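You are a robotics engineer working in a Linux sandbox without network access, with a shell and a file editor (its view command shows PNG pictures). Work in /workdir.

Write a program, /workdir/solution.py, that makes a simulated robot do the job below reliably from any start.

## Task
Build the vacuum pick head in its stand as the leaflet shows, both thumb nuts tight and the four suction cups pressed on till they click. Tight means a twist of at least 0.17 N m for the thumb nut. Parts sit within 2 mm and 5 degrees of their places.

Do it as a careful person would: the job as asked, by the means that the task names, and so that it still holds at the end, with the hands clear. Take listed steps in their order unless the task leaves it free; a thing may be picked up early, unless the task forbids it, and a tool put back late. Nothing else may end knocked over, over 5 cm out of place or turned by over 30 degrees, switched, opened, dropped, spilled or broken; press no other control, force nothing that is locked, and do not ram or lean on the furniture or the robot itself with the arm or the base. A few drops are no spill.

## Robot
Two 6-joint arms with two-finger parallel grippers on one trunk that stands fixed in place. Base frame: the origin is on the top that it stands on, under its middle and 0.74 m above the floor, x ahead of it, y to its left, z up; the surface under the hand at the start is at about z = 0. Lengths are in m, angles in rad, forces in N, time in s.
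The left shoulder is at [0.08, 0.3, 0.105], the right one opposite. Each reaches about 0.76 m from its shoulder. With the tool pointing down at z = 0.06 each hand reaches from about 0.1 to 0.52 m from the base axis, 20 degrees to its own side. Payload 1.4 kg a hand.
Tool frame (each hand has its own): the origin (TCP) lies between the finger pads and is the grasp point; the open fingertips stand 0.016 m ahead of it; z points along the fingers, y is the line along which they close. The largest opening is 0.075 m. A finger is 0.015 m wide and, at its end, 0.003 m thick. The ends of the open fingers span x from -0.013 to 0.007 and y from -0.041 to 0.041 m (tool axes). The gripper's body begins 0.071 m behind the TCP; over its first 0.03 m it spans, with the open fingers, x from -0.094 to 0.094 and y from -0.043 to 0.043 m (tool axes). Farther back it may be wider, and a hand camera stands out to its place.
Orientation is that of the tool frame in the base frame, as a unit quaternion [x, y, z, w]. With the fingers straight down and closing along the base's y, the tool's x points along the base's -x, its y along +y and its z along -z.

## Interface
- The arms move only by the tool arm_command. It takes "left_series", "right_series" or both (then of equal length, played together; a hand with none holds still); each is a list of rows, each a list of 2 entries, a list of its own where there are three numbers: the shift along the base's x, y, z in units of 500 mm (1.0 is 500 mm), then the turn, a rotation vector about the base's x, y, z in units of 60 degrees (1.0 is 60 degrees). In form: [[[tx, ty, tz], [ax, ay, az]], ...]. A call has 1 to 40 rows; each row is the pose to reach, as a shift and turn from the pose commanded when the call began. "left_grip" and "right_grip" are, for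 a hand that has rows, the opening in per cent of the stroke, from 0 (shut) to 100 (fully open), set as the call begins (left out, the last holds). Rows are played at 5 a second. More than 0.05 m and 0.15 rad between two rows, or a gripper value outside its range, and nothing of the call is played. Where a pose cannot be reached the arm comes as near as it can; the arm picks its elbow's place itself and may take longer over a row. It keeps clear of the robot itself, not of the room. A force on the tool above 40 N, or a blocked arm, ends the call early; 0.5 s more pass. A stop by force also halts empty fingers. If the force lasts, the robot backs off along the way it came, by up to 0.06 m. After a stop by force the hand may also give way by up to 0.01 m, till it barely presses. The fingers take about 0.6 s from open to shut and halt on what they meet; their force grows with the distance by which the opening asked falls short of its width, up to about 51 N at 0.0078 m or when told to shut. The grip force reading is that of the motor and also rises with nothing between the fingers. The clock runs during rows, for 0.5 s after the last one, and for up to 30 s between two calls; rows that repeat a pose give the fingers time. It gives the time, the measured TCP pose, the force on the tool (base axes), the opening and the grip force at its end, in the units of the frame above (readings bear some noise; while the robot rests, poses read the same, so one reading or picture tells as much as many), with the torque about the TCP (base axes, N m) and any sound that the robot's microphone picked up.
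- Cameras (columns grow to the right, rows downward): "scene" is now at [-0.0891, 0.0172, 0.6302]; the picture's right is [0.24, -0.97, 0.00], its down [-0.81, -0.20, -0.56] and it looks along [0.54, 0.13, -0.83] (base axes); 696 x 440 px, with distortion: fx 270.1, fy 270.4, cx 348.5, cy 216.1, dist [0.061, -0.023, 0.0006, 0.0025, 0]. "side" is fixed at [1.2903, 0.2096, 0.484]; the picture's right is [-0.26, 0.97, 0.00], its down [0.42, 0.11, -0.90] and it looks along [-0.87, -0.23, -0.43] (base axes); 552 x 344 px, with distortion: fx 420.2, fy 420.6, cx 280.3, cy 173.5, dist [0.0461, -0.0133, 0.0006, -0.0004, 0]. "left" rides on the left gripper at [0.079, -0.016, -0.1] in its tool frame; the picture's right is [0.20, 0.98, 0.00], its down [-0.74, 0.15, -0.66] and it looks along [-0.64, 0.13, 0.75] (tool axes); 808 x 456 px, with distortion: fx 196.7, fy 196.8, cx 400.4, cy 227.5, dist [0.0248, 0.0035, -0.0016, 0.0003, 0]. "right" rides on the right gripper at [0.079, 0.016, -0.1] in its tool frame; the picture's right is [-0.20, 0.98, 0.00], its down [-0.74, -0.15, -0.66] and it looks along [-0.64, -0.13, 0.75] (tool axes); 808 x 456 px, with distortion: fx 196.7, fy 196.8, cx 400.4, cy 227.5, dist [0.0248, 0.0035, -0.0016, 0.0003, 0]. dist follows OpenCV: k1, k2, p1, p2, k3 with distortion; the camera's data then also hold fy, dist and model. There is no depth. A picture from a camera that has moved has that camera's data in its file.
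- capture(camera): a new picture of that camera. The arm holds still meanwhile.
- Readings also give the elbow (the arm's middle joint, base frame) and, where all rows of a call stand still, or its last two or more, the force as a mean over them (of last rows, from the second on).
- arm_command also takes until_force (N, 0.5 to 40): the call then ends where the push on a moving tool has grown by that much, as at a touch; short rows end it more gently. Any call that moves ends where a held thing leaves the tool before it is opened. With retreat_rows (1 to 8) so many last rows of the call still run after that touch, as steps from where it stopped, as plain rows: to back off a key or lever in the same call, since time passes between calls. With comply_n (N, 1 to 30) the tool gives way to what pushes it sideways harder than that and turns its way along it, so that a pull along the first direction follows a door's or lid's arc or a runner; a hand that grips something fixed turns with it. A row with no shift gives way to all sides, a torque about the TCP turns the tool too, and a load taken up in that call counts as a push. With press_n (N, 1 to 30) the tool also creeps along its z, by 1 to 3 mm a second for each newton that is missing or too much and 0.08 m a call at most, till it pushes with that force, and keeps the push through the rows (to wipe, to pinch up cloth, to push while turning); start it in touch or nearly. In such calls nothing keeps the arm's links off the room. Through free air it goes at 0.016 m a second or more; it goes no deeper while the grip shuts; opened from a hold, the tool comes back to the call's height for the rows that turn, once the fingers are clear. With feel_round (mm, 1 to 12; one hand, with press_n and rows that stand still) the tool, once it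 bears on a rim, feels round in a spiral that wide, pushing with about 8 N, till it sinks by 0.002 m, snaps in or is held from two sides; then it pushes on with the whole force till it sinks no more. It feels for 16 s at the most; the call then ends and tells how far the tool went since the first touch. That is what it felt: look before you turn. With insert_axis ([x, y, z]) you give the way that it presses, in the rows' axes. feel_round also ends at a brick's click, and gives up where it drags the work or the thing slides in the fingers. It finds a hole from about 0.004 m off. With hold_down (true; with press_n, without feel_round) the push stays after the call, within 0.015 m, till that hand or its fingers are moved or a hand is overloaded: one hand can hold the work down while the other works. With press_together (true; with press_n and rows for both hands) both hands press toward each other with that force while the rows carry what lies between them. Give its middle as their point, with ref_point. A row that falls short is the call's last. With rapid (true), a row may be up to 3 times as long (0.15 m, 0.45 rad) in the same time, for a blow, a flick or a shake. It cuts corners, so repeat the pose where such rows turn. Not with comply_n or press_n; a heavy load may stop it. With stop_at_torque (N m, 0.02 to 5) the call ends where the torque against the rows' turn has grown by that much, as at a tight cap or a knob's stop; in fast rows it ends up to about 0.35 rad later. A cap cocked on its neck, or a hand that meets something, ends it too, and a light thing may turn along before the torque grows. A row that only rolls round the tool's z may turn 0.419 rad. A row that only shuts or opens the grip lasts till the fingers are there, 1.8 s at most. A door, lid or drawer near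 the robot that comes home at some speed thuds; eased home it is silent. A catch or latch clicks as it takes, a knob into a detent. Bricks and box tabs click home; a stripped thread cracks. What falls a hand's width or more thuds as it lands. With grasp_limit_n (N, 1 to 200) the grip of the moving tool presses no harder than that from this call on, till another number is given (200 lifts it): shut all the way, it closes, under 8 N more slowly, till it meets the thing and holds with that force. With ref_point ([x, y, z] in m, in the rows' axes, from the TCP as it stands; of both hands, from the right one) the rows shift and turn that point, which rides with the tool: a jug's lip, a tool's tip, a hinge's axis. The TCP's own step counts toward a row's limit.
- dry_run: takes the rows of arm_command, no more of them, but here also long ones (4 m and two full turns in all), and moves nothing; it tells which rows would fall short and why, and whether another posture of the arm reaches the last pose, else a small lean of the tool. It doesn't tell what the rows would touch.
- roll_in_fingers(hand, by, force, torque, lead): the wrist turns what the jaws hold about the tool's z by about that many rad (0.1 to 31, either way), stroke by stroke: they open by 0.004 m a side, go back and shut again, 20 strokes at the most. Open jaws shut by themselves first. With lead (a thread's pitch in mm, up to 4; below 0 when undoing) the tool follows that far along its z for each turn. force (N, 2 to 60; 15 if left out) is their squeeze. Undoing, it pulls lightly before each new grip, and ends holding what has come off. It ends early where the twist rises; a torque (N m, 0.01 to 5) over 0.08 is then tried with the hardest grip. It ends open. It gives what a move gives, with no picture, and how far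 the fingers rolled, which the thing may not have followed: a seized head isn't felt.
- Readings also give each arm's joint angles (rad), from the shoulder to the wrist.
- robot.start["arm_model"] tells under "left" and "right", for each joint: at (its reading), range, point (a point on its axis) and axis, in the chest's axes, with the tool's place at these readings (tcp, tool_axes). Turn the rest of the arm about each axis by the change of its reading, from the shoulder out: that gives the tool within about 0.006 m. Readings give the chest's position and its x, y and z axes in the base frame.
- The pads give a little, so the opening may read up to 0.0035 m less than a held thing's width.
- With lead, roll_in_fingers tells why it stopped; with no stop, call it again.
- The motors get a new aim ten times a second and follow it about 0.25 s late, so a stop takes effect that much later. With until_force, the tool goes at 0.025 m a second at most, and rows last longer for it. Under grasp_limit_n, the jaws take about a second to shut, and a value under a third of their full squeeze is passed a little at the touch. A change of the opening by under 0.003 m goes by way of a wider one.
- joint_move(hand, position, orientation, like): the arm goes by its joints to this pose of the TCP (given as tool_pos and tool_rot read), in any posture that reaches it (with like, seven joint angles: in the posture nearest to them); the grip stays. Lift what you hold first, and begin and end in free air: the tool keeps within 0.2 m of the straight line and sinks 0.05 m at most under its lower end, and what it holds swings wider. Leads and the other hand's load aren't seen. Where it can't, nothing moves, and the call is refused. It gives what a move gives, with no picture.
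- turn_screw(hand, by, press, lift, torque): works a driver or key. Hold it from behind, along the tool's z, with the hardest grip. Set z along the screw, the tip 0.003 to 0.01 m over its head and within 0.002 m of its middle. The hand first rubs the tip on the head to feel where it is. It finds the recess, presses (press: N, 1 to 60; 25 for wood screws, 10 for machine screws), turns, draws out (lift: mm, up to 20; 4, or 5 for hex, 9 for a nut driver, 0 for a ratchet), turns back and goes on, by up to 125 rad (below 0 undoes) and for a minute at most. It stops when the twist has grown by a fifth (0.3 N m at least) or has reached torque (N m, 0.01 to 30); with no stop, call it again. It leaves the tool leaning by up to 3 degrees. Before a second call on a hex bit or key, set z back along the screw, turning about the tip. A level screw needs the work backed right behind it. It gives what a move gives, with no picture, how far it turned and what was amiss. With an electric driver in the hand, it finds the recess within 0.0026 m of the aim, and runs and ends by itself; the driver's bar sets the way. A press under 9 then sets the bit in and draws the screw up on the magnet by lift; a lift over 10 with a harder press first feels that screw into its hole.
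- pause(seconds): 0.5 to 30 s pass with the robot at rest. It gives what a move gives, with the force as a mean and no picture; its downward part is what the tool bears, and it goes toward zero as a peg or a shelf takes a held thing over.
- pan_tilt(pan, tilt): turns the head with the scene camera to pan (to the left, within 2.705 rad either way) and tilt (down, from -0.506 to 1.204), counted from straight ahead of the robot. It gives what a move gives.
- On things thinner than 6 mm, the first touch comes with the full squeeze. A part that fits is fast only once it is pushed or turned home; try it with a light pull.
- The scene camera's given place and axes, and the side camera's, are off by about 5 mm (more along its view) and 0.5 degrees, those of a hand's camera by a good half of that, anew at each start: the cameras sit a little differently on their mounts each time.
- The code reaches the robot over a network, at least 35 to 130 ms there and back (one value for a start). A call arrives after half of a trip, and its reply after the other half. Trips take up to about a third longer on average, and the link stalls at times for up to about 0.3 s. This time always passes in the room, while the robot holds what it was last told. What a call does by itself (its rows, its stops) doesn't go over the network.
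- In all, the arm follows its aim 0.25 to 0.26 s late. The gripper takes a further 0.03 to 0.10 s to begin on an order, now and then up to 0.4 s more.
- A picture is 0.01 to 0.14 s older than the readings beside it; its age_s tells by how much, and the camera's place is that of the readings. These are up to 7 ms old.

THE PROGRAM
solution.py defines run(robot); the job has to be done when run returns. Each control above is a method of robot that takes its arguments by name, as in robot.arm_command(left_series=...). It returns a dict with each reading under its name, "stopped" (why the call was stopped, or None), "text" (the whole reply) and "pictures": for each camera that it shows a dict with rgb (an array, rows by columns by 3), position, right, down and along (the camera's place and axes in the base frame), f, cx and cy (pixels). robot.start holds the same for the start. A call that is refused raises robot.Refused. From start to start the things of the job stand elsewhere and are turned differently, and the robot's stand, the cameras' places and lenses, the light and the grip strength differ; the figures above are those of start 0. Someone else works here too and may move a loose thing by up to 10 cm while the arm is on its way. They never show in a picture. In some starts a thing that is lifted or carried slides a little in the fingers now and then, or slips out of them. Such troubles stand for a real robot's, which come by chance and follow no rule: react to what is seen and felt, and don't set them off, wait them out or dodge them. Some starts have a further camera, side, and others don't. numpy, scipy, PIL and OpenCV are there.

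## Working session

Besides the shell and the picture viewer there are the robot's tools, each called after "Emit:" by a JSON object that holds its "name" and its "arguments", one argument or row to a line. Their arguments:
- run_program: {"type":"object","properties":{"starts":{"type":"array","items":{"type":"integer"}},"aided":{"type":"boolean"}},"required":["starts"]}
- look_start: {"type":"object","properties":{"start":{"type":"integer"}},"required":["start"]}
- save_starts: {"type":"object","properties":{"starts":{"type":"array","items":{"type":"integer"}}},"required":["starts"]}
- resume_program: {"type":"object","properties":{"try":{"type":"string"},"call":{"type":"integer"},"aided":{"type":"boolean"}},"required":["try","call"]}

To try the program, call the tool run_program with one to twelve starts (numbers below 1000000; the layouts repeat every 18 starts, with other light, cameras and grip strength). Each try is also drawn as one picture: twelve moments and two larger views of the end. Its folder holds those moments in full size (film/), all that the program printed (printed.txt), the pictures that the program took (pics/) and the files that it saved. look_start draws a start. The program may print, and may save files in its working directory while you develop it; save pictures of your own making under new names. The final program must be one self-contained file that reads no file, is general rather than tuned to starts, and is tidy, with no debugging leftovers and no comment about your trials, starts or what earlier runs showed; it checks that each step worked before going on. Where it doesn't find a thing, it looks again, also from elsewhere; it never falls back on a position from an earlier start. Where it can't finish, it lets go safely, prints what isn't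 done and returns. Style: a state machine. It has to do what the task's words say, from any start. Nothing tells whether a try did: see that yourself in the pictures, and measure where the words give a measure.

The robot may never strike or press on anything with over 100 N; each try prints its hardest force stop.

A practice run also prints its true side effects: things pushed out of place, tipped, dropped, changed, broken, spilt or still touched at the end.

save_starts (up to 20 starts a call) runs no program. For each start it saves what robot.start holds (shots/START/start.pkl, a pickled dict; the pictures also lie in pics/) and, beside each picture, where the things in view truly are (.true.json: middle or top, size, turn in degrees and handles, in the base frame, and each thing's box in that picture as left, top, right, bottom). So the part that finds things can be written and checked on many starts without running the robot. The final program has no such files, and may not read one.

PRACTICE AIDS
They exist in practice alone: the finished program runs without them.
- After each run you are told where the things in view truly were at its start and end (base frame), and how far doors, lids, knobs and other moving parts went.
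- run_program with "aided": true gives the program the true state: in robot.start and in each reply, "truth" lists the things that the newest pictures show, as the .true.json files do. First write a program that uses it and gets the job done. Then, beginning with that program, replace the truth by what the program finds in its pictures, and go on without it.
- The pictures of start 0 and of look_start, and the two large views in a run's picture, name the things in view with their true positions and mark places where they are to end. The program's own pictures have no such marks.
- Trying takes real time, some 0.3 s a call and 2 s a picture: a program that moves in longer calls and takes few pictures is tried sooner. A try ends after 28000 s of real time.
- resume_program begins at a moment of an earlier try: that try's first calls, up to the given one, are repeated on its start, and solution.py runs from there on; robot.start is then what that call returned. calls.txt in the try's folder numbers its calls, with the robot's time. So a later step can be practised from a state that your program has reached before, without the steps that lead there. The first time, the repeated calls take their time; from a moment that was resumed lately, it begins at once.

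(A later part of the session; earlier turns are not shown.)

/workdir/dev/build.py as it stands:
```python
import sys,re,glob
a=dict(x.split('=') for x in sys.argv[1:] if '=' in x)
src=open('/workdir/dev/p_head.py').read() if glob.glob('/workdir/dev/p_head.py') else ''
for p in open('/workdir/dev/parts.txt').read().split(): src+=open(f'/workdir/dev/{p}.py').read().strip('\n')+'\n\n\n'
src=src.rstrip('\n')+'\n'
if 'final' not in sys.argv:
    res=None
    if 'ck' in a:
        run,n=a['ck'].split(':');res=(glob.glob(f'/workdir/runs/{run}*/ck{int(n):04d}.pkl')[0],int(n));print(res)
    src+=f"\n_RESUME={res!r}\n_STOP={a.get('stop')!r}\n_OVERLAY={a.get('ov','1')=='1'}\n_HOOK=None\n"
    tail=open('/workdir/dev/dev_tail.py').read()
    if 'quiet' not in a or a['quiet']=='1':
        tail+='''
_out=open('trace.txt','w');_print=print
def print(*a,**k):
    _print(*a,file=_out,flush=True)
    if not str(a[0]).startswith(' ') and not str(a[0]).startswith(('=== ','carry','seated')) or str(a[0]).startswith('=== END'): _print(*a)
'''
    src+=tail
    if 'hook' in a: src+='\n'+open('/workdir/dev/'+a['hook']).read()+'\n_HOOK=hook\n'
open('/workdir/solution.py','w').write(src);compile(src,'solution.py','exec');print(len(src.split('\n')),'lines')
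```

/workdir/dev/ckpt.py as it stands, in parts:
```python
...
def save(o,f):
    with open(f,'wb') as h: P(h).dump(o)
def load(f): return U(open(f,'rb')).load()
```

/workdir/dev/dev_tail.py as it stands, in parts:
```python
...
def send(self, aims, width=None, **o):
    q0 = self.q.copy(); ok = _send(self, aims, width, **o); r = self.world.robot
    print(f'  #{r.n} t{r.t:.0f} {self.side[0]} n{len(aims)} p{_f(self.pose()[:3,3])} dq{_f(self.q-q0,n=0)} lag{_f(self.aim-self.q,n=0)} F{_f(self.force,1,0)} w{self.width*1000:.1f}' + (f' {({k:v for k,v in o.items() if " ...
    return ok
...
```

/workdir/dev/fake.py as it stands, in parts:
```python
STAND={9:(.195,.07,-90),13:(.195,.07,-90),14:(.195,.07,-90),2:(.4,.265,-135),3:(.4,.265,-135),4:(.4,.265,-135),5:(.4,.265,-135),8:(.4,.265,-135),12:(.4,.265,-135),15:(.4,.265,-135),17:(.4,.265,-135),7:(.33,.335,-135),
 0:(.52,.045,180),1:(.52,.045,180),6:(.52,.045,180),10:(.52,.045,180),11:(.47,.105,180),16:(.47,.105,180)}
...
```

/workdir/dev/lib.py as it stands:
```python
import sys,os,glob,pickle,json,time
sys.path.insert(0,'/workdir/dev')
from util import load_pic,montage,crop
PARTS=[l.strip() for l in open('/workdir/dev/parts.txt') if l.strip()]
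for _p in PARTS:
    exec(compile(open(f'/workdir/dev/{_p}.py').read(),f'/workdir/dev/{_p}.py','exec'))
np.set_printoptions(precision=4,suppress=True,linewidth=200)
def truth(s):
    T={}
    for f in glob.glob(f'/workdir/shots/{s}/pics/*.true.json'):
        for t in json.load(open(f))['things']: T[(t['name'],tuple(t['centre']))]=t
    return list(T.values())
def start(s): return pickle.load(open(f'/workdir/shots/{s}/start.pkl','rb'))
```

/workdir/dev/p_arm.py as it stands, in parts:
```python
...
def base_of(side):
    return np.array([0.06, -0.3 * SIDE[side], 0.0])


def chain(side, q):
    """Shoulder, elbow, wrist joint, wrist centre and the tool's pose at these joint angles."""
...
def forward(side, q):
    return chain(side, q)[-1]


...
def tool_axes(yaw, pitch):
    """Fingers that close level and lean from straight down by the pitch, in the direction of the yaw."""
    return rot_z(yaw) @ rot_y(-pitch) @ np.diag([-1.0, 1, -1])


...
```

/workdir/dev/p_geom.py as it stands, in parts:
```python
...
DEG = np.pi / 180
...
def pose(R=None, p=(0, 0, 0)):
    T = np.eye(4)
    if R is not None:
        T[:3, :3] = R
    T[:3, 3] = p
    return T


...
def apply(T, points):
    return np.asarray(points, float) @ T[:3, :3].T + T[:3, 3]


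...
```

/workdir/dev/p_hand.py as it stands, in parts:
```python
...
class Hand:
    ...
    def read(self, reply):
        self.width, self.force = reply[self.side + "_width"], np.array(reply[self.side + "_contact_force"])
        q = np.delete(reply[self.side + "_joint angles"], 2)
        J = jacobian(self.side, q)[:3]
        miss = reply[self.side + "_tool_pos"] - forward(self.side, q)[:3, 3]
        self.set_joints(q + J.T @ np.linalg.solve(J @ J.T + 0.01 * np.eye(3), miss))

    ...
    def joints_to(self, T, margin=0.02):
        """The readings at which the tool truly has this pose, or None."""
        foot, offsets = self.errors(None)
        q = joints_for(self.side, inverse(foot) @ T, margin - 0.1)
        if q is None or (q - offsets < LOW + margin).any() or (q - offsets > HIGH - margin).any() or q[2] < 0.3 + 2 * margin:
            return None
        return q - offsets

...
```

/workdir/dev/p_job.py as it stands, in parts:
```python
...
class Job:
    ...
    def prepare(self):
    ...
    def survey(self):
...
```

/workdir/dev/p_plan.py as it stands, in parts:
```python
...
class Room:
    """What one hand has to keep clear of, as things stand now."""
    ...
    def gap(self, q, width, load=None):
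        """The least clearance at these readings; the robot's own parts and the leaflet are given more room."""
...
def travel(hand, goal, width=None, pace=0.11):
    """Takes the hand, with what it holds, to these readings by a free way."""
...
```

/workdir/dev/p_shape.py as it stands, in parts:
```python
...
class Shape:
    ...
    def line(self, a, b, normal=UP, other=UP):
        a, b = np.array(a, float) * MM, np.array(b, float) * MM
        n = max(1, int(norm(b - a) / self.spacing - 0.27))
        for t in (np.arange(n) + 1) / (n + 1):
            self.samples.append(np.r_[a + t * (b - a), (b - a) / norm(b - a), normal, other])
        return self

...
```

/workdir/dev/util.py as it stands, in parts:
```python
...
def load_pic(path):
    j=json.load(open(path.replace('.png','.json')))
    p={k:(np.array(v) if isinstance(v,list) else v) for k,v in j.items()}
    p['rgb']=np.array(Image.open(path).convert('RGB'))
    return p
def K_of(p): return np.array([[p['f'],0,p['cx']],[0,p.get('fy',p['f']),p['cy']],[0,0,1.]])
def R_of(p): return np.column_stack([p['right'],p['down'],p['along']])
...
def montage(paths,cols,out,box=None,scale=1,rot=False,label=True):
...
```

```bash
cd /workdir/dev; cat > t_cal.py <<'E'
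exec(open('lib.py').read())
np.set_printoptions(precision=2,suppress=True,linewidth=200)
rows=[];D=[]
for s in (13,14,3,11):
    data,dry=pickle.load(open(f'../runs/008_start{s}/cal.pkl','rb'))
    rows+=dry;D+=[(s,)+d for d in data]
out=[]
for q,g1,g2,t in rows:
    ok=t.startswith('every');last='another posture' in t
    if 'joint' in t: continue
    out.append((g1*1e3,g2*1e3,ok,last,q))
print('mast-limited')
print(' '.join(f"{o[1]:.0f}{'+' if o[2] else '~' if o[3] else '-'}" for o in sorted([o for o in out if o[1]<o[0]-10],key=lambda o:o[1])))
print('arm-limited')
print(' '.join(f"{o[0]:.0f}{'+' if o[2] else '~' if o[3] else '-'}" for o in sorted([o for o in out if o[0]<o[1]-10],key=lambda o:o[0])))
for o in sorted([o for o in out if not o[2] and not o[3] and min(o[0],o[1])>15],key=lambda o:min(o[:2])): print(np.round(o[:2]),o[4],forward('left',o[4])[:3,3])
def torques(h,q):
    def U(q):
        s,p1,p2,p3,T=chain(h,q);g=apply(T,[[-.04,0,-.1]])[0][2]
        return 9.81*(1.2*p1[2]/2+1.0*(p1[2]+p2[2])/2+.45*p2[2]+.4*p3[2]+.75*g)
    return np.array([(U(q+1e-5*e)-U(q))/1e-5 for e in np.eye(6)])
import matplotlib
E
python3 t_cal.py 2>&1 | tail -60
```

```text
mast-limited
-20- -20- -20- -18- -16- -16- -16- -15- -14- -13- -12- -12- -10- -9- -9- -9- -8- -7- -6- -6- -6~ -5- -5- -5- -4- -4~ -4- -2- -2- -0- 0- 1- 1~ 2+ 2- 3+ 3- 4- 4~ 4- 5~ 5- 5~ 6+ 6~ 6+ 7+ 7+ 7- 7+ 8- 8- 10+ 10- 10+ 11+ 12- 12+ 12+ 13- 13~ 14- 14~ 15- 16+ 16+ 16+ 16+ 17- 18+ 18+ 18+ 19+ 20+ 21- 22~ 23+ 23~ 23- 24- 24~ 24+ 24+ 28+ 28- 29~ 29+ 29+ 30~ 30~ 31+ 32+ 32+ 33~ 34+ 34+ 35+ 35+ 37+ 38~ 38+ 38+
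arm-limited
-19- -19- -17- -16- -14- -14- -13- -11- -10- -10- -9- -9- -8- -8- -7- -7- -6- -6- -6- -5- -5- -5+ -4- -4- -3+ -3- -3~ -3- -2- -2- -1- -0- -0- 0- 1- 1- 1- 2- 2- 3- 4- 4- 4- 4- 4- 5- 5- 6+ 6- 6+ 7- 8~ 8+ 8- 8+ 9- 9+ 10+ 10~ 10- 10~ 10- 11+ 11+ 11~ 12+ 12+ 12+ 13- 13~ 14+ 15+ 16~ 17- 18+ 19- 20~ 20- 20~ 20+ 20~ 21+ 22+ 22+ 22+ 23+ 24+ 24~ 24~ 25+ 26+ 26- 28+ 28+ 29+ 29+ 29~ 30- 30+ 30+ 31+ 31+ 33+ 34~ 34+ 35+ 35+ 36~ 36+ 36~ 36+ 37~ 38+ 39~ 39+
[38. 17.] [ 1.62 -0.75  2.78  0.26  1.4  -0.14] [0.03 0.06 0.05]
[ 17. 110.] [ 1.5  -1.04  2.77  0.76  2.08  0.57] [0.13 0.15 0.05]
[19. 75.] [ 2.29 -0.2   2.36  1.27  1.73 -0.5 ] [0.03 0.19 0.06]
[20. 80.] [ 2.16 -0.63  2.8   0.95  2.58  1.54] [0.1  0.15 0.03]
[82. 21.] [ 1.55  0.13  1.97  1.21  1.68 -0.54] [0.1  0.08 0.07]
[102.  23.] [ 1.55 -0.12  2.28  0.95  1.45 -1.29] [0.09 0.08 0.04]
[45. 24.] [ 1.31 -0.75  2.73  0.54  0.75 -0.8 ] [0.01 0.09 0.07]
[ 26. 133.] [-0.68 -0.71  2.78  0.57  1.01 -0.78] [0.23 0.36 0.02]
[95. 28.] [ 1.82 -0.14  2.    1.41  1.81 -1.08] [0.09 0.1  0.13]
[30. 85.] [ 1.22 -0.39  2.54  0.97  1.6   0.78] [0.08 0.17 0.02]
Traceback (most recent call last):
  File "/workdir/dev/t_cal.py", line 22, in <module>
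    import matplotlib
ModuleNotFoundError: No module named 'matplotlib'
```

```bash
cd /workdir/dev; sed -i '/import matplotlib/d' t_cal.py; cat >> t_cal.py <<'E'
print()
S=[d for d in D if d[2]=='slow']
im=np.full((6*200,1500,3),255,np.uint8)
cols={13:(0,0,255),14:(0,160,0),3:(255,0,0),11:(0,0,0)}
for j in range(6):
    for side in ('left','right'):
      for s in (13,14,3,11):
        R=[d for d in S if d[0]==s and d[1]==side and (d[6]-d[4])[j]*d[3][j]>0.012]
        if not R: continue
        tau=np.array([torques(side,d[6])[j] for d in R]);sg=np.array([d[3][j] for d in R]);lag=np.array([(d[5]-d[6])[j] for d in R])*1e3
        A=np.c_[np.ones(len(R)),tau,sg,sg*np.abs(tau)] if j in(1,2,3) else np.c_[np.ones(len(R)),sg]
        c=np.linalg.lstsq(A,lag,rcond=None)[0]
        print('j',j+1,side,s,len(R),'coef',c,'rms',(lag-A@c).std().round(1),'tau',tau.min().round(1),tau.max().round(1))
        for t,l,g,d in zip(tau,lag,sg,R):
            x=int(375+ (t*30 if j in (1,2) else t*200))+(750 if side=='right' else 0) if j in(1,2,3) else int(375+d[6][1]*200)+(750 if side=='right' else 0)
            cv2.circle(im,(x,int(j*200+100-l*2.3)),3,cols[s],-1 if g>0 else 1)
    cv2.line(im,(0,j*200+100),(1500,j*200+100),(200,200,200));cv2.line(im,(0,j*200),(1500,j*200),(0,0,0))
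cv2.imwrite('/tmp/lag.png',im)
E
python3 t_cal.py 2>&1 | tail -37
```

```text
j 1 left 13 33 coef [0.28 5.98] rms 1.9 tau 0.0 0.0
j 1 left 14 36 coef [-0.23  4.56] rms 1.2 tau 0.0 0.0
j 1 left 3 36 coef [0.56 4.65] rms 2.7 tau 0.0 0.0
j 1 left 11 36 coef [0.21 5.21] rms 2.2 tau 0.0 0.0
j 1 right 13 36 coef [0.02 4.31] rms 1.8 tau 0.0 0.0
j 1 right 14 36 coef [0.36 4.85] rms 1.6 tau 0.0 0.0
j 2 left 13 35 coef [1.97 0.61 5.28 1.74] rms 2.4 tau -10.7 -4.6
j 2 left 14 35 coef [0.44 0.25 5.45 1.53] rms 2.6 tau -11.7 -5.3
j 2 left 3 36 coef [-1.08  0.29  4.48  1.96] rms 3.4 tau -10.1 -4.3
j 2 left 11 34 coef [-2.12  0.08  5.89  1.62] rms 3.8 tau -13.2 -4.5
j 2 right 13 33 coef [-2.72  0.01  5.61  1.83] rms 2.5 tau -12.0 -4.8
j 2 right 14 35 coef [1.64 0.46 7.97 1.34] rms 2.4 tau -9.5 -4.1
j 3 left 13 35 coef [-15.54  -2.64  11.27   0.21] rms 4.8 tau -6.2 -5.0
j 3 left 14 36 coef [-17.68  -2.73  14.12  -0.02] rms 3.5 tau -6.2 -5.1
j 3 left 3 36 coef [ -1.64   0.05 -17.56   5.77] rms 5.5 tau -6.0 -5.0
j 3 left 11 34 coef [-15.52  -2.2    4.83   1.28] rms 5.9 tau -6.4 -5.0
j 3 right 13 36 coef [11.65  2.41  0.62  2.41] rms 5.1 tau -6.3 -5.0
j 3 right 14 36 coef [-17.11  -2.74   4.33   1.67] rms 2.8 tau -5.9 -5.1
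j 4 left 13 36 coef [-0.19  2.5   7.98  7.64] rms 3.6 tau -1.0 0.2
j 4 left 14 36 coef [1.36 5.29 8.57 4.21] rms 2.8 tau -1.1 0.1
j 4 left 3 36 coef [ 0.57  0.95  6.7  11.61] rms 3.6 tau -0.8 0.2
j 4 left 11 35 coef [ 1.33  3.27 13.01  1.17] rms 4.3 tau -1.2 0.2
j 4 right 13 36 coef [-1.11 -0.92  9.03  7.18] rms 3.5 tau -1.2 0.2
j 4 right 14 36 coef [0.23 2.52 9.   9.8 ] rms 2.2 tau -0.7 0.1
j 5 left 13 36 coef [ 0.01 12.84] rms 1.9 tau -0.1 0.1
j 5 left 14 35 coef [-0.59 12.6 ] rms 2.3 tau -0.1 0.1
j 5 left 3 36 coef [ 0.35 10.53] rms 2.1 tau -0.1 0.1
j 5 left 11 36 coef [ 0.07 11.23] rms 2.5 tau -0.1 0.1
j 5 right 13 36 coef [-0.42 11.32] rms 2.0 tau -0.1 0.0
j 5 right 14 36 coef [-0.28 12.11] rms 1.7 tau -0.1 0.0
j 6 left 13 36 coef [ 0.01 11.59] rms 2.1 tau -0.0 0.0
j 6 left 14 36 coef [-0.32  9.2 ] rms 2.0 tau -0.0 0.0
j 6 left 3 36 coef [ 0.76 10.  ] rms 2.6 tau -0.0 0.0
j 6 left 11 36 coef [ 0.45 10.9 ] rms 2.6 tau -0.0 0.0
j 6 right 13 36 coef [ 0.62 11.6 ] rms 2.1 tau -0.0 0.0
j 6 right 14 36 coef [-0.11 11.39] rms 1.9 tau -0.0 0.0
```

View /tmp/lag.png

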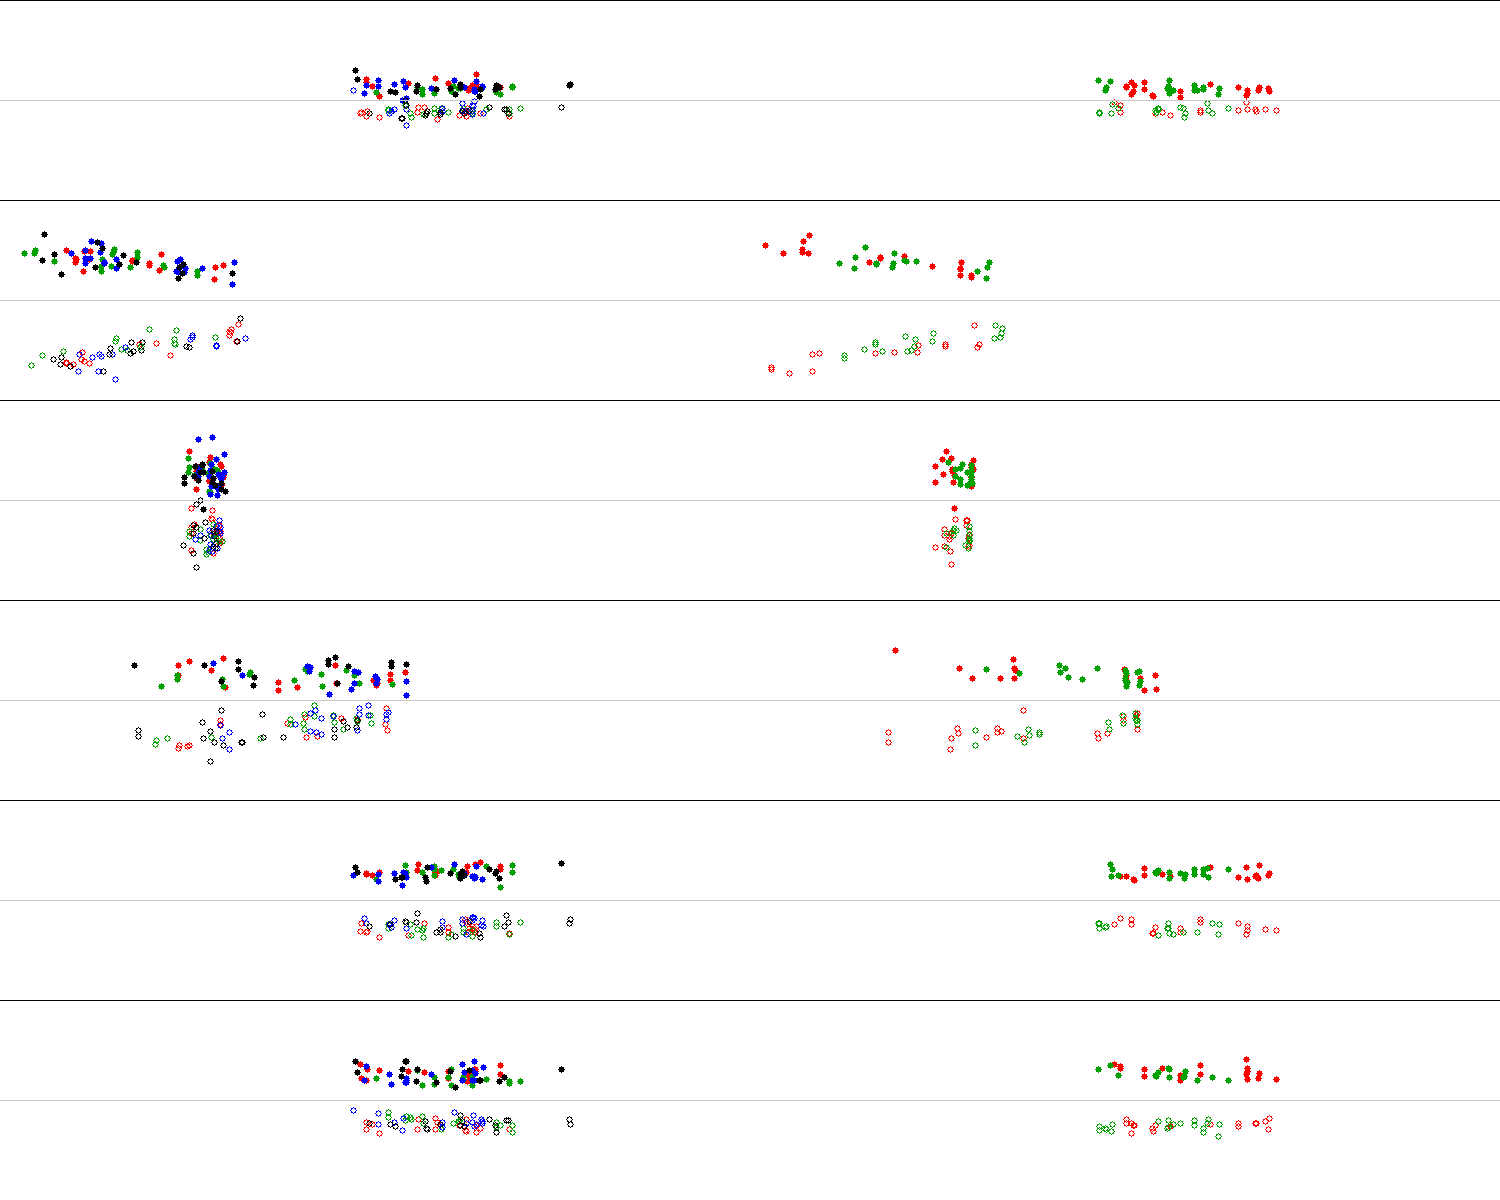

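```bash
cd /workdir/dev; cat > t_cal2.py <<'E'
exec(open('t_cal.py').read().split("out=[]")[0])
def torques(h,q):
    def U(q):
        s,p1,p2,p3,T=chain(h,q);g=apply(T,[[-.04,0,-.1]])[0][2]
        return 9.81*(1.2*p1[2]/2+1.0*(p1[2]+p2[2])/2+.45*p2[2]+.4*p3[2]+.75*g)
    return np.array([(U(q+1e-5*e)-U(q))/1e-5 for e in np.eye(6)])
S=[d for d in D if d[2]=='slow']
for j in range(6):
    G=[]
    for side in ('left','right'):
      for s in (13,14,3,11):
        R=[d for d in S if d[0]==s and d[1]==side and (d[6]-d[4])[j]*d[3][j]>0.012]
        if not R: continue
        tau=np.array([torques(side,d[6])[j] for d in R]);sg=np.array([d[3][j] for d in R]);lag=np.array([(d[5]-d[6])[j] for d in R])*1e3
        A=np.c_[np.ones(len(R)),sg,sg*np.abs(tau)] if j in(1,3) else np.c_[np.ones(len(R)),sg]
        c=np.linalg.lstsq(A,lag,rcond=None)[0]
        G.append((np.array([d[6][j] for d in R]),lag-A@c,sg,np.array([d[3] for d in R]),np.array([d[6]-d[4] for d in R])))
    for name,f in (('add',lambda g:g[1]),('mul',lambda g:g[1]*g[2])):
        ws=np.arange(2,400,0.25);P=np.zeros(len(ws))
        for g in G:
            P+=2*np.abs(np.exp(1j*np.outer(ws,g[0]))@f(g))**2/len(g[0])/(f(g)**2).sum()/len(G)
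        k=np.argsort(-P)[:3];print('j',j+1,name,ws[k],P[k],'median',np.median(P).round(2))
    res=np.concatenate([g[1] for g in G]);X=np.vstack([g[3] for g in G])
    c=np.linalg.lstsq(X,res,rcond=None)[0];print('   coupling',c,res.std().round(2),(res-X@c).std().round(2))
    # repeatability of first and third move (same place, same direction)
    rep=[(S[i][5]-S[i][6]-S[i+2][5]+S[i+2][6])[j]*1e3 for i in range(0,len(S),3) if (S[i][6]-S[i][4])[j]*S[i][3][j]>.012]
    print('   repeat',np.std(rep).round(2))
E
python3 t_cal2.py
```

```text
j 1 add [125.   125.25 124.75] [0.16 0.15 0.15] median 0.06
j 1 mul [205.75 205.5  206.  ] [0.15 0.15 0.14] median 0.06
   coupling [-0.03 -0.03 -0.23  0.05  0.36 -0.06] 1.94 1.89
   repeat 2.43
j 2 add [200.   199.75 200.25] [0.15 0.15 0.15] median 0.06
j 2 mul [195.5  195.25 195.75] [0.14 0.14 0.14] median 0.06
   coupling [-0.02  0.08 -0.48 -0.18  0.28  0.21] 2.98 2.94
   repeat 4.51
j 3 add [212.   212.25 211.75] [0.14 0.14 0.14] median 0.06
j 3 mul [337.5  337.75 337.25] [0.14 0.14 0.14] median 0.06
   coupling [ 0.45 -1.45  0.36  0.29  0.12 -0.04] 4.83 4.56
   repeat 6.49
j 4 add [192.75 192.5  193.  ] [0.23 0.23 0.23] median 0.06
j 4 mul [226.5  226.75 226.25] [0.16 0.16 0.16] median 0.06
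   coupling [-0.4   0.6  -0.06  0.1   0.06 -0.39] 3.54 3.45
   repeat 5.35
j 5 add [232.25 232.5  232.  ] [0.19 0.19 0.19] median 0.07
j 5 mul [290.75 290.5  291.  ] [0.19 0.19 0.19] median 0.08
   coupling [-0.19  0.06 -0.24 -0.07  0.07 -0.04] 2.1 2.07
   repeat 2.36
j 6 add [21.   21.25 20.75] [0.14 0.14 0.14] median 0.05
j 6 mul [260.25 260.5  260.  ] [0.17 0.17 0.17] median 0.05
   coupling [-0.34  0.17 -0.15  0.03  0.17 -0.  ] 2.24 2.2
   repeat 3.15
```

```bash
cd /workdir; ls runs/008_start13 runs/008_start13/film runs/008_start13/pics; sed -n 80,86p runs/008_start13/calls.txt | cut -c1-200; cat dev/fake.py; cat dev/util.py
```

```text
runs/008_start13:
cal.pkl
calls.txt
ck0108.pkl
film
film.png
log.pkl
pics
printed.txt
solution.py
trace.txt

runs/008_start13/film:
00_0s.png
01_16s.png
02_50s.png
03_69s.png
04_90s.png
05_115s.png
06_136s.png
07_168s.png
08_202s.png
09_242s.png
10_286s.png
11_326s.png

runs/008_start13/pics:
000_left.json
000_left.png
000_right.json
000_right.png
000_scene.json
000_scene.png
000_side.json
000_side.png
009_scene.json
009_scene.png
80 168.3 s dry_run
81 168.4 s dry_run
82 168.5 s dry_run
83 168.6 s dry_run
84 168.7 s dry_run
85 168.8 s dry_run
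86 168.9 s dry_run
STAND={9:(.195,.07,-90),13:(.195,.07,-90),14:(.195,.07,-90),2:(.4,.265,-135),3:(.4,.265,-135),4:(.4,.265,-135),5:(.4,.265,-135),8:(.4,.265,-135),12:(.4,.265,-135),15:(.4,.265,-135),17:(.4,.265,-135),7:(.33,.335,-135),
 0:(.52,.045,180),1:(.52,.045,180),6:(.52,.045,180),10:(.52,.045,180),11:(.47,.105,180),16:(.47,.105,180)}
LEAF={9:(.55,-.04,-90),13:(.555,0,-91),14:(.56,0.01,-82),2:(.623,-.011,224),4:(.537,-.024,224),5:(.63,.015,240),8:(.6,0,217),12:(.554,-.062,236),15:(.736,.093,237)}
class FakeRobot: pass
def fake_world(s,park=True):
    r=FakeRobot();r.start=start(s);w=World(r);z=np.zeros(6)
    def add(kind,x,y,yaw):
        t=w.add(kind,None,flat_pose(x,y,yaw*DEG),z)
        for k,a,h in LOADS[kind]: w.add(k,t,place(a,h),z)
    add('stand',*STAND[s]);N={'leaflet':'leaflet','keeper plate':'plate rest','vacuum bar':'bar rest','stem block':'block','peg board':'board','thumb nut':'nut'}
    for t in truth(s):
        if t['name'] in N: add(N[t['name']],*t['centre'][:2],t['yaw'])
    if not w.one('leaflet'): add('leaflet',*LEAF[s])
    if not w.one('board'): add('board',.215,.035,39)
    if park:
        for h in w.hands.values(): h.q=np.array([-1.0,-0.9,2.3,0.3,1.57,0])
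    return w
import numpy as np, cv2, json, pickle, os
from PIL import Image
from scipy.spatial.transform import Rotation as Rot
def load_pic(path):
    j=json.load(open(path.replace('.png','.json')))
    p={k:(np.array(v) if isinstance(v,list) else v) for k,v in j.items()}
    p['rgb']=np.array(Image.open(path).convert('RGB'))
    return p
def K_of(p): return np.array([[p['f'],0,p['cx']],[0,p.get('fy',p['f']),p['cy']],[0,0,1.]])
def R_of(p): return np.column_stack([p['right'],p['down'],p['along']])
def rays(p,uv):
    uv=np.asarray(uv,float).reshape(-1,1,2)
    n=cv2.undistortPoints(uv,K_of(p),np.array(p['dist'],float)).reshape(-1,2)
    return np.c_[n,np.ones(len(n))]@R_of(p).T
def back(p,uv,z):
    d=rays(p,uv); o=np.array(p['position'])
    return o+d*((z-o[2])/d[:,2])[:,None]
def crop(path,box,scale,out,rot=False):
    im=Image.open(path).convert('RGB').crop(box)
    im=im.resize((int(im.width*scale),int(im.height*scale)),Image.BICUBIC)
    if rot: im=im.rotate(180)
    im.save(out)
def montage(paths,cols,out,box=None,scale=1,rot=False,label=True):
    from PIL import ImageDraw
    ims=[]
    for p in paths:
        im=Image.open(p).convert('RGB') if isinstance(p,str) else Image.fromarray(p)
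        if box: im=im.crop(box)
        if scale!=1: im=im.resize((int(im.width*scale),int(im.height*scale)),Image.BICUBIC)
        if rot: im=im.rotate(180)
        if label and isinstance(p,str): ImageDraw.Draw(im).text((3,3),os.path.basename(p),fill=(255,255,0))
        ims.append(im)
    W=max(i.width for i in ims);H=max(i.height for i in ims)
    m=Image.new('RGB',(W*cols,H*((len(ims)+cols-1)//cols)))
    for i,im in enumerate(ims): m.paste(im,((i%cols)*W,(i//cols)*H))
    m.save(out)
```

```bash
cd /workdir/dev; python3 -c "
from util import *
montage(['../runs/008_start13/film/09_242s.png','../runs/008_start13/film/10_286s.png','../runs/008_start13/pics/000_side.png','../runs/008_start13/pics/009_scene.png'],2,'/tmp/m.png')"
```

```text
(no output)
```

View /tmp/m.png

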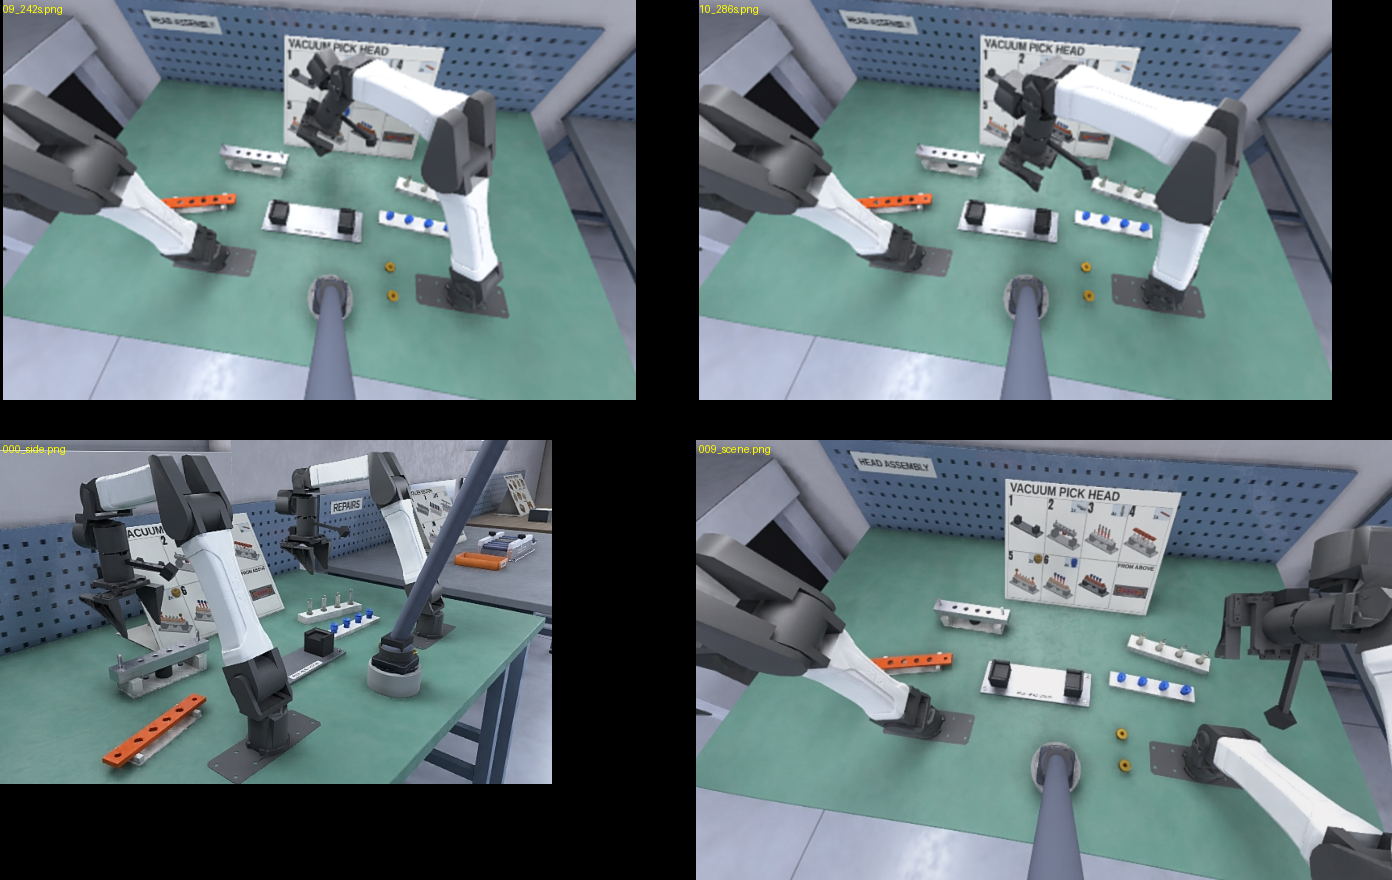

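```bash
cd /workdir/dev; cat > h_step.py <<'E'
def hook(job, state):
    job.prepare(); job.survey(); w = job.world; data = []
    h = w.hands['left']; room = Room(h)
    for r, pitch in ((0.3, 5), (0.6, 45)):
        for yaw in np.array([0, 15, -15, 30, -30, 45, -45, -60]) * DEG:
            T = pose(tool_axes(yaw, pitch * DEG), base_of('left') + (r * np.cos(yaw), r * np.sin(yaw), 0.15))
            q = h.joints_to(T, 0.1)
            if q is not None and room.gap(q, .075) > 0.05: break
        else: continue
        travel(h, q)
        amp = np.array([.018, .04, .032, .032, .028, .028])
        tri = np.r_[np.linspace(0, 1, 13)[1:], np.linspace(1, -1, 33)[1:], np.linspace(-1, 1, 33)[1:]]
        for t in tri:
            h.send([q + t * amp]); data.append(('ramp', r, h.aim.copy(), h.q.copy(), h.force.copy()))
        fr = np.array([.005, .016 if r < .4 else .023, .013, .012, .012, .011])
        for rep in range(10):
            g = q + np.random.default_rng(rep).uniform(-1, 1, 6) * 0.01
            k = 2 if rep % 2 else 1
            amps = np.linspace(1.6, 0.4, 12)
            h.send([g + fr * a * (-1) ** i for i, a in enumerate(amps) for _ in range(k)] + [g]); data.append(('dither%d' % k, r, h.aim.copy(), h.q.copy(), h.force.copy()))
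    _pickle.dump(data, open('step.pkl', 'wb'))
    return None
E
python3 build.py hook=h_step.py
cat > t_wall.py <<'E'
from util import *
import glob
for s in (13,14,3,11):
    f=glob.glob(f'../runs/008_start{s}/pics/009_scene.png')[0];p=load_pic(f)
    X,Y=np.meshgrid(np.arange(1.3,-.5,-.004),np.arange(1.0,-1.0,-.004),indexing='ij')
    P=(np.stack([X,Y,0*X],-1)-p['position'])@R_of(p)
    uv=cv2.projectPoints(P.reshape(-1,1,3),np.zeros(3),np.zeros(3),K_of(p),np.array(p['dist'],float))[0].reshape(X.shape+(2,)).astype(np.float32)
    uv[(P[...,2]<.1)|(np.hypot(P[...,0],P[...,1])>1.7*P[...,2])]=-9
    im=cv2.remap(p['rgb'],uv,None,cv2.INTER_LINEAR)
    for x in np.arange(-.4,1.3,.1): cv2.line(im,(0,int((1.3-x)/.004)),(500,int((1.3-x)/.004)),(255,0,0) if abs(x)<.01 else (255,255,0),1) if round(x*10)%5==0 else None
    for y in (-.5,0,.5): cv2.line(im,(int((1-y)/.004),0),(int((1-y)/.004),450),(255,255,0),1)
    exec(open('fake.py').read().split('class')[0]);x,y,a=STAND[s];a=np.radians(a);n=np.array([-np.sin(a),np.cos(a)]);t=np.array([np.cos(a),np.sin(a)])
    A,B=[(int((1-v[1])/.004),int((1.3-v[0])/.004)) for v in ((x,y)+.5*n+t,(x,y)+.5*n-t)];cv2.line(im,A,B,(255,0,255),1)
    Image.fromarray(im).save(f'/tmp/w{s}.png')
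montage([f'/tmp/w{s}.png' for s in (13,14,3,11)],2,'/tmp/m.png',scale=1.3)
E
python3 t_wall.py
```

```text
1510 lines
```

View /tmp/m.png

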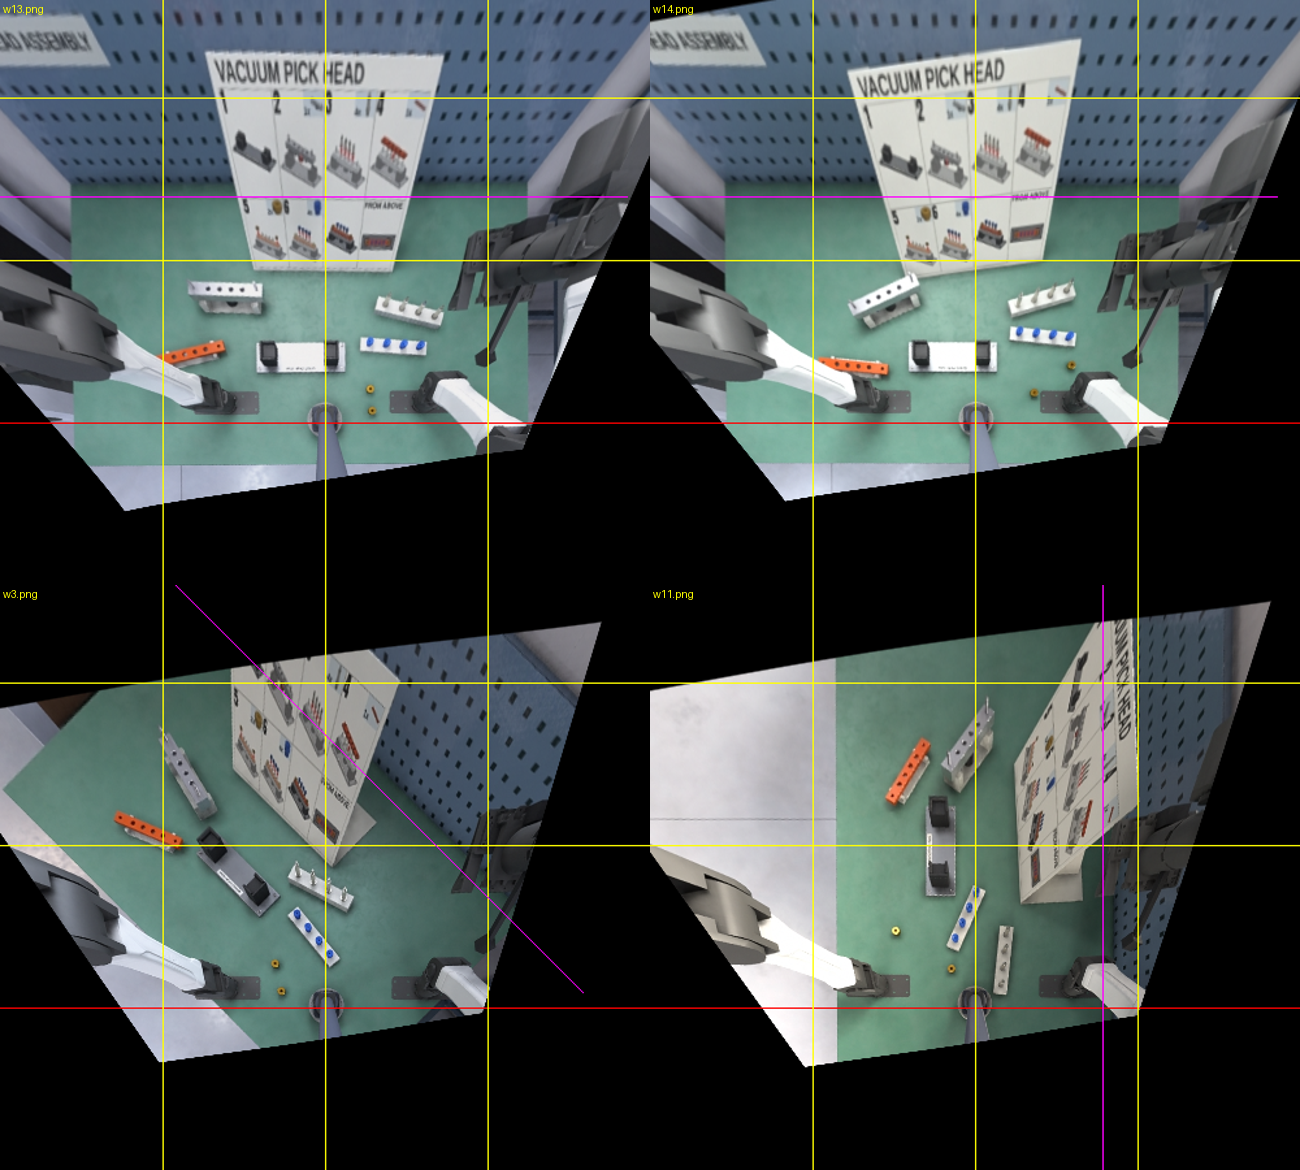

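Emit:
{"name": "run_program", "arguments": {
  "starts": [14,3]
}}

```text
start 14: the program ran to its end; ended at 268 s after 181 calls; force stops 0; side effects: none; picture: runs/009_start14/film.png
truly, at the start (base frame, m): vacuum bar middle [0.347, 0.26, 0.045], turned -65.0 degrees; keeper plate middle [0.162, 0.366, 0.018], turned -96.0 degrees; cup stem middle [0.345, -0.126, 0.036], turned -74.0 degrees; cup stem middle [0.359, -0.174, 0.036], turned -74.0 degrees; cup stem middle [0.373, -0.222, 0.036], turned -74.0 degrees; cup stem middle [0.387, -0.27, 0.036], turned -74.0 degrees; suction cup middle [0.264, -0.13, 0.021], turned -96.0 degrees; suction cup middle [0.259, -0.179, 0.021], turned -96.0 degrees; suction cup middle [0.255, -0.229, 0.021], turned -96.0 degrees; suction cup middle [0.25, -0.279, 0.021], turned -96.0 degrees; thumb nut middle [0.085, -0.177, 0.008], turned 4.0 degrees; thumb nut middle [0.169, -0.29, 0.008], turned 1.0 degrees; bar rest middle [0.347, 0.26, 0.017], turned -65.0 degrees; stem block middle [0.366, -0.198, 0.01], turned -74.0 degrees; peg board middle [0.257, -0.204, 0.008], turned -96.0 degrees; plate rest middle [0.162, 0.366, 0.007], turned -96.0 degrees
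truly, at the end (base frame, m): vacuum bar middle [0.347, 0.26, 0.045], turned -65.0 degrees; keeper plate middle [0.162, 0.366, 0.018], turned -96.0 degrees; cup stem middle [0.345, -0.126, 0.036], turned -74.0 degrees; cup stem middle [0.359, -0.174, 0.036], turned -74.0 degrees; cup stem middle [0.373, -0.222, 0.036], turned -74.0 degrees; cup stem middle [0.387, -0.27, 0.036], turned -74.0 degrees; suction cup middle [0.264, -0.13, 0.021], turned -96.0 degrees; suction cup middle [0.259, -0.179, 0.021], turned -96.0 degrees; suction cup middle [0.255, -0.229, 0.021], turned -96.0 degrees; suction cup middle [0.25, -0.279, 0.021], turned -96.0 degrees; thumb nut middle [0.085, -0.177, 0.008], turned 4.0 degrees; thumb nut middle [0.169, -0.29, 0.008], turned 1.0 degrees; peg board middle [0.257, -0.204, 0.008], turned -96.0 degrees; stem block middle [0.366, -0.198, 0.01], turned -74.0 degrees; bar rest middle [0.347, 0.26, 0.017], turned -65.0 degrees
leaflet 0.94 0.93 [0.564 0.018 4.848]
stand 0.82 0.78 [0.2   0.07  1.568]
plate rest 0.79 0.91 [0.167 0.365 1.472]
board 0.89 0.77 [ 0.261 -0.204  1.474]
block 0.95 0.89 [ 0.37  -0.197  1.855]
bar rest 0.76 0.97 [0.353 0.259 2.007]
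nut 0.95 0.91 [ 0.172 -0.289  0.   ]
nut 0.89 0.92 [ 0.089 -0.176  0.   ]
=== END None #181 t268 real241
left foot [0.0 0.0 0.0 0.0 0.0 0.0] off [0.0 0.0 0.0 0.0 0.0 0.0] lag [0 5 6 -7 -1 6 4 13 13 15 10 7]
right foot [0.0 0.0 0.0 0.0 0.0 0.0] off [0.0 0.0 0.0 0.0 0.0 0.0] lag [0 15 -0 -2 -5 5 9 16 14 15 13 13]

start 3: the program ran to its end; ended at 263 s after 181 calls; force stops 0; side effects: none; picture: runs/009_start3/film.png
truly, at the start (base frame, m): vacuum bar middle [0.654, 0.398, 0.045], turned -149.0 degrees; keeper plate middle [0.521, 0.525, 0.018], turned -113.0 degrees; cup stem middle [0.388, 0.082, 0.036], turned -118.0 degrees; cup stem middle [0.365, 0.038, 0.036], turned -118.0 degrees; cup stem middle [0.341, -0.006, 0.036], turned -118.0 degrees; cup stem middle [0.318, -0.051, 0.036], turned -118.0 degrees; suction cup middle [0.27, 0.085, 0.021], turned -141.0 degrees; suction cup middle [0.231, 0.053, 0.021], turned -141.0 degrees; suction cup middle [0.193, 0.021, 0.021], turned -141.0 degrees; suction cup middle [0.154, -0.01, 0.021], turned -141.0 degrees; thumb nut middle [0.13, 0.152, 0.008], turned -64.0 degrees; thumb nut middle [0.048, 0.134, 0.008], turned -30.0 degrees; plate rest middle [0.521, 0.525, 0.007], turned -113.0 degrees; bar rest middle [0.654, 0.398, 0.017], turned -149.0 degrees; stem block middle [0.353, 0.016, 0.01], turned -118.0 degrees; leaflet middle [0.639, 0.064, 0.133], turned -135.0 degrees
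truly, at the end (base frame, m): vacuum bar middle [0.654, 0.398, 0.045], turned -149.0 degrees; keeper plate middle [0.521, 0.525, 0.018], turned -113.0 degrees; cup stem middle [0.388, 0.082, 0.036], turned -118.0 degrees; cup stem middle [0.365, 0.038, 0.036], turned -118.0 degrees; cup stem middle [0.341, -0.006, 0.036], turned -118.0 degrees; cup stem middle [0.318, -0.051, 0.036], turned -118.0 degrees; suction cup middle [0.27, 0.085, 0.021], turned -141.0 degrees; suction cup middle [0.231, 0.053, 0.021], turned -141.0 degrees; suction cup middle [0.193, 0.021, 0.021], turned -141.0 degrees; suction cup middle [0.154, -0.01, 0.021], turned -141.0 degrees; thumb nut middle [0.13, 0.152, 0.008], turned -64.0 degrees; thumb nut middle [0.048, 0.134, 0.008], turned -30.0 degrees; bar rest middle [0.654, 0.398, 0.017], turned -149.0 degrees; plate rest middle [0.521, 0.525, 0.007], turned -113.0 degrees; leaflet middle [0.639, 0.064, 0.133], turned -135.0 degrees; peg board middle [0.212, 0.037, 0.008], turned -141.0 degrees
leaflet 0.68 1.0 [0.646 0.06  3.93 ]
stand 0.92 0.9 [0.405 0.266 0.785]
plate rest 0.98 0.87 [0.528 0.529 1.167]
board 0.93 0.85 [0.215 0.036 0.687]
block 0.94 0.88 [0.358 0.014 1.089]
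bar rest 0.96 0.88 [0.663 0.4   0.533]
nut 0.97 0.78 [0.132 0.152 0.   ]
nut 0.94 0.77 [0.049 0.133 0.   ]
=== END None #181 t263 real247
left foot [0.0 0.0 0.0 0.0 0.0 0.0] off [0.0 0.0 0.0 0.0 0.0 0.0] lag [3 3 10 -8 1 2 4 14 12 16 9 9]
right foot [0.0 0.0 0.0 0.0 0.0 0.0] off [0.0 0.0 0.0 0.0 0.0 0.0] lag [0 12 2 -1 -9 0 9 17 14 15 12 14]
```

```bash
cd /workdir/dev; cat > t_step.py <<'E'
import pickle,numpy as np,cv2
np.set_printoptions(precision=1,suppress=True,linewidth=200)
im=np.full((4*300,6*280,3),255,np.uint8)
row=0
for s in (14,3):
    D=pickle.load(open(f'../runs/009_start{s}/step.pkl','rb'))
    for r in (.3,.6):
        R=[d for d in D if d[0]=='ramp' and d[1]==r]
        if not R: continue
        A=np.array([d[2] for d in R]);Q=np.array([d[3] for d in R]);c=(A.max(0)+A.min(0))/2
        for j in range(6):
            k=130/(A[:,j].max()-c[j]);P=np.c_[j*280+140+(A[:,j]-c[j])*k,row*300+150-(Q[:,j]-c[j])*k].astype(np.int32)
            cv2.polylines(im,[P],False,(200,0,0),1,cv2.LINE_AA)
            for p in P: cv2.circle(im,tuple(p.tolist()),2,(0,0,0),-1)
            cv2.line(im,(j*280+10,row*300+280),(j*280+10+int(k*.005),row*300+280),(0,0,255),3)
        row+=1
        for k in ('dither1','dither2'):
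            L=np.array([d[2]-d[3] for d in D if d[0]==k and d[1]==r])*1e3;print(s,r,k,L.mean(0),L.std(0))
cv2.imwrite('/tmp/m.png',im)
E
python3 t_step.py
```

```text
14 0.3 dither1 [-0.7 -2.9 -5.3  0.7  1.8  0.1] [1.7 3.4 2.6 1.8 3.2 1.9]
14 0.3 dither2 [ 0.1 -1.4 -2.8 -0.5 -0.4  1.3] [0.7 0.6 1.7 1.  0.5 0.9]
14 0.6 dither1 [  0.2  -1.1 -11.3   4.8   1.1   0.6] [0.8 6.2 4.8 2.8 1.3 1.3]
14 0.6 dither2 [ 0.6  0.2 -9.9  5.4 -0.4  0.1] [0.6 3.3 4.  2.2 0.9 1.2]
3 0.3 dither1 [ 1.1 -5.4 -2.1 -0.9  2.   1.5] [2.6 5.2 5.4 3.6 2.4 2.7]
3 0.3 dither2 [ 0.8 -0.4 -0.6 -2.6 -0.2  1.7] [1.6 3.3 5.  3.  1.2 1.5]
3 0.6 dither1 [ 0.4  1.7 -5.2  7.4  1.1  1. ] [ 2.   6.7 16.   6.   0.8  1.1]
3 0.6 dither2 [  1.1  -6.6 -10.7   2.4   1.7   1.7] [ 1.5 11.6 28.8 12.8  1.5  2.6]
```

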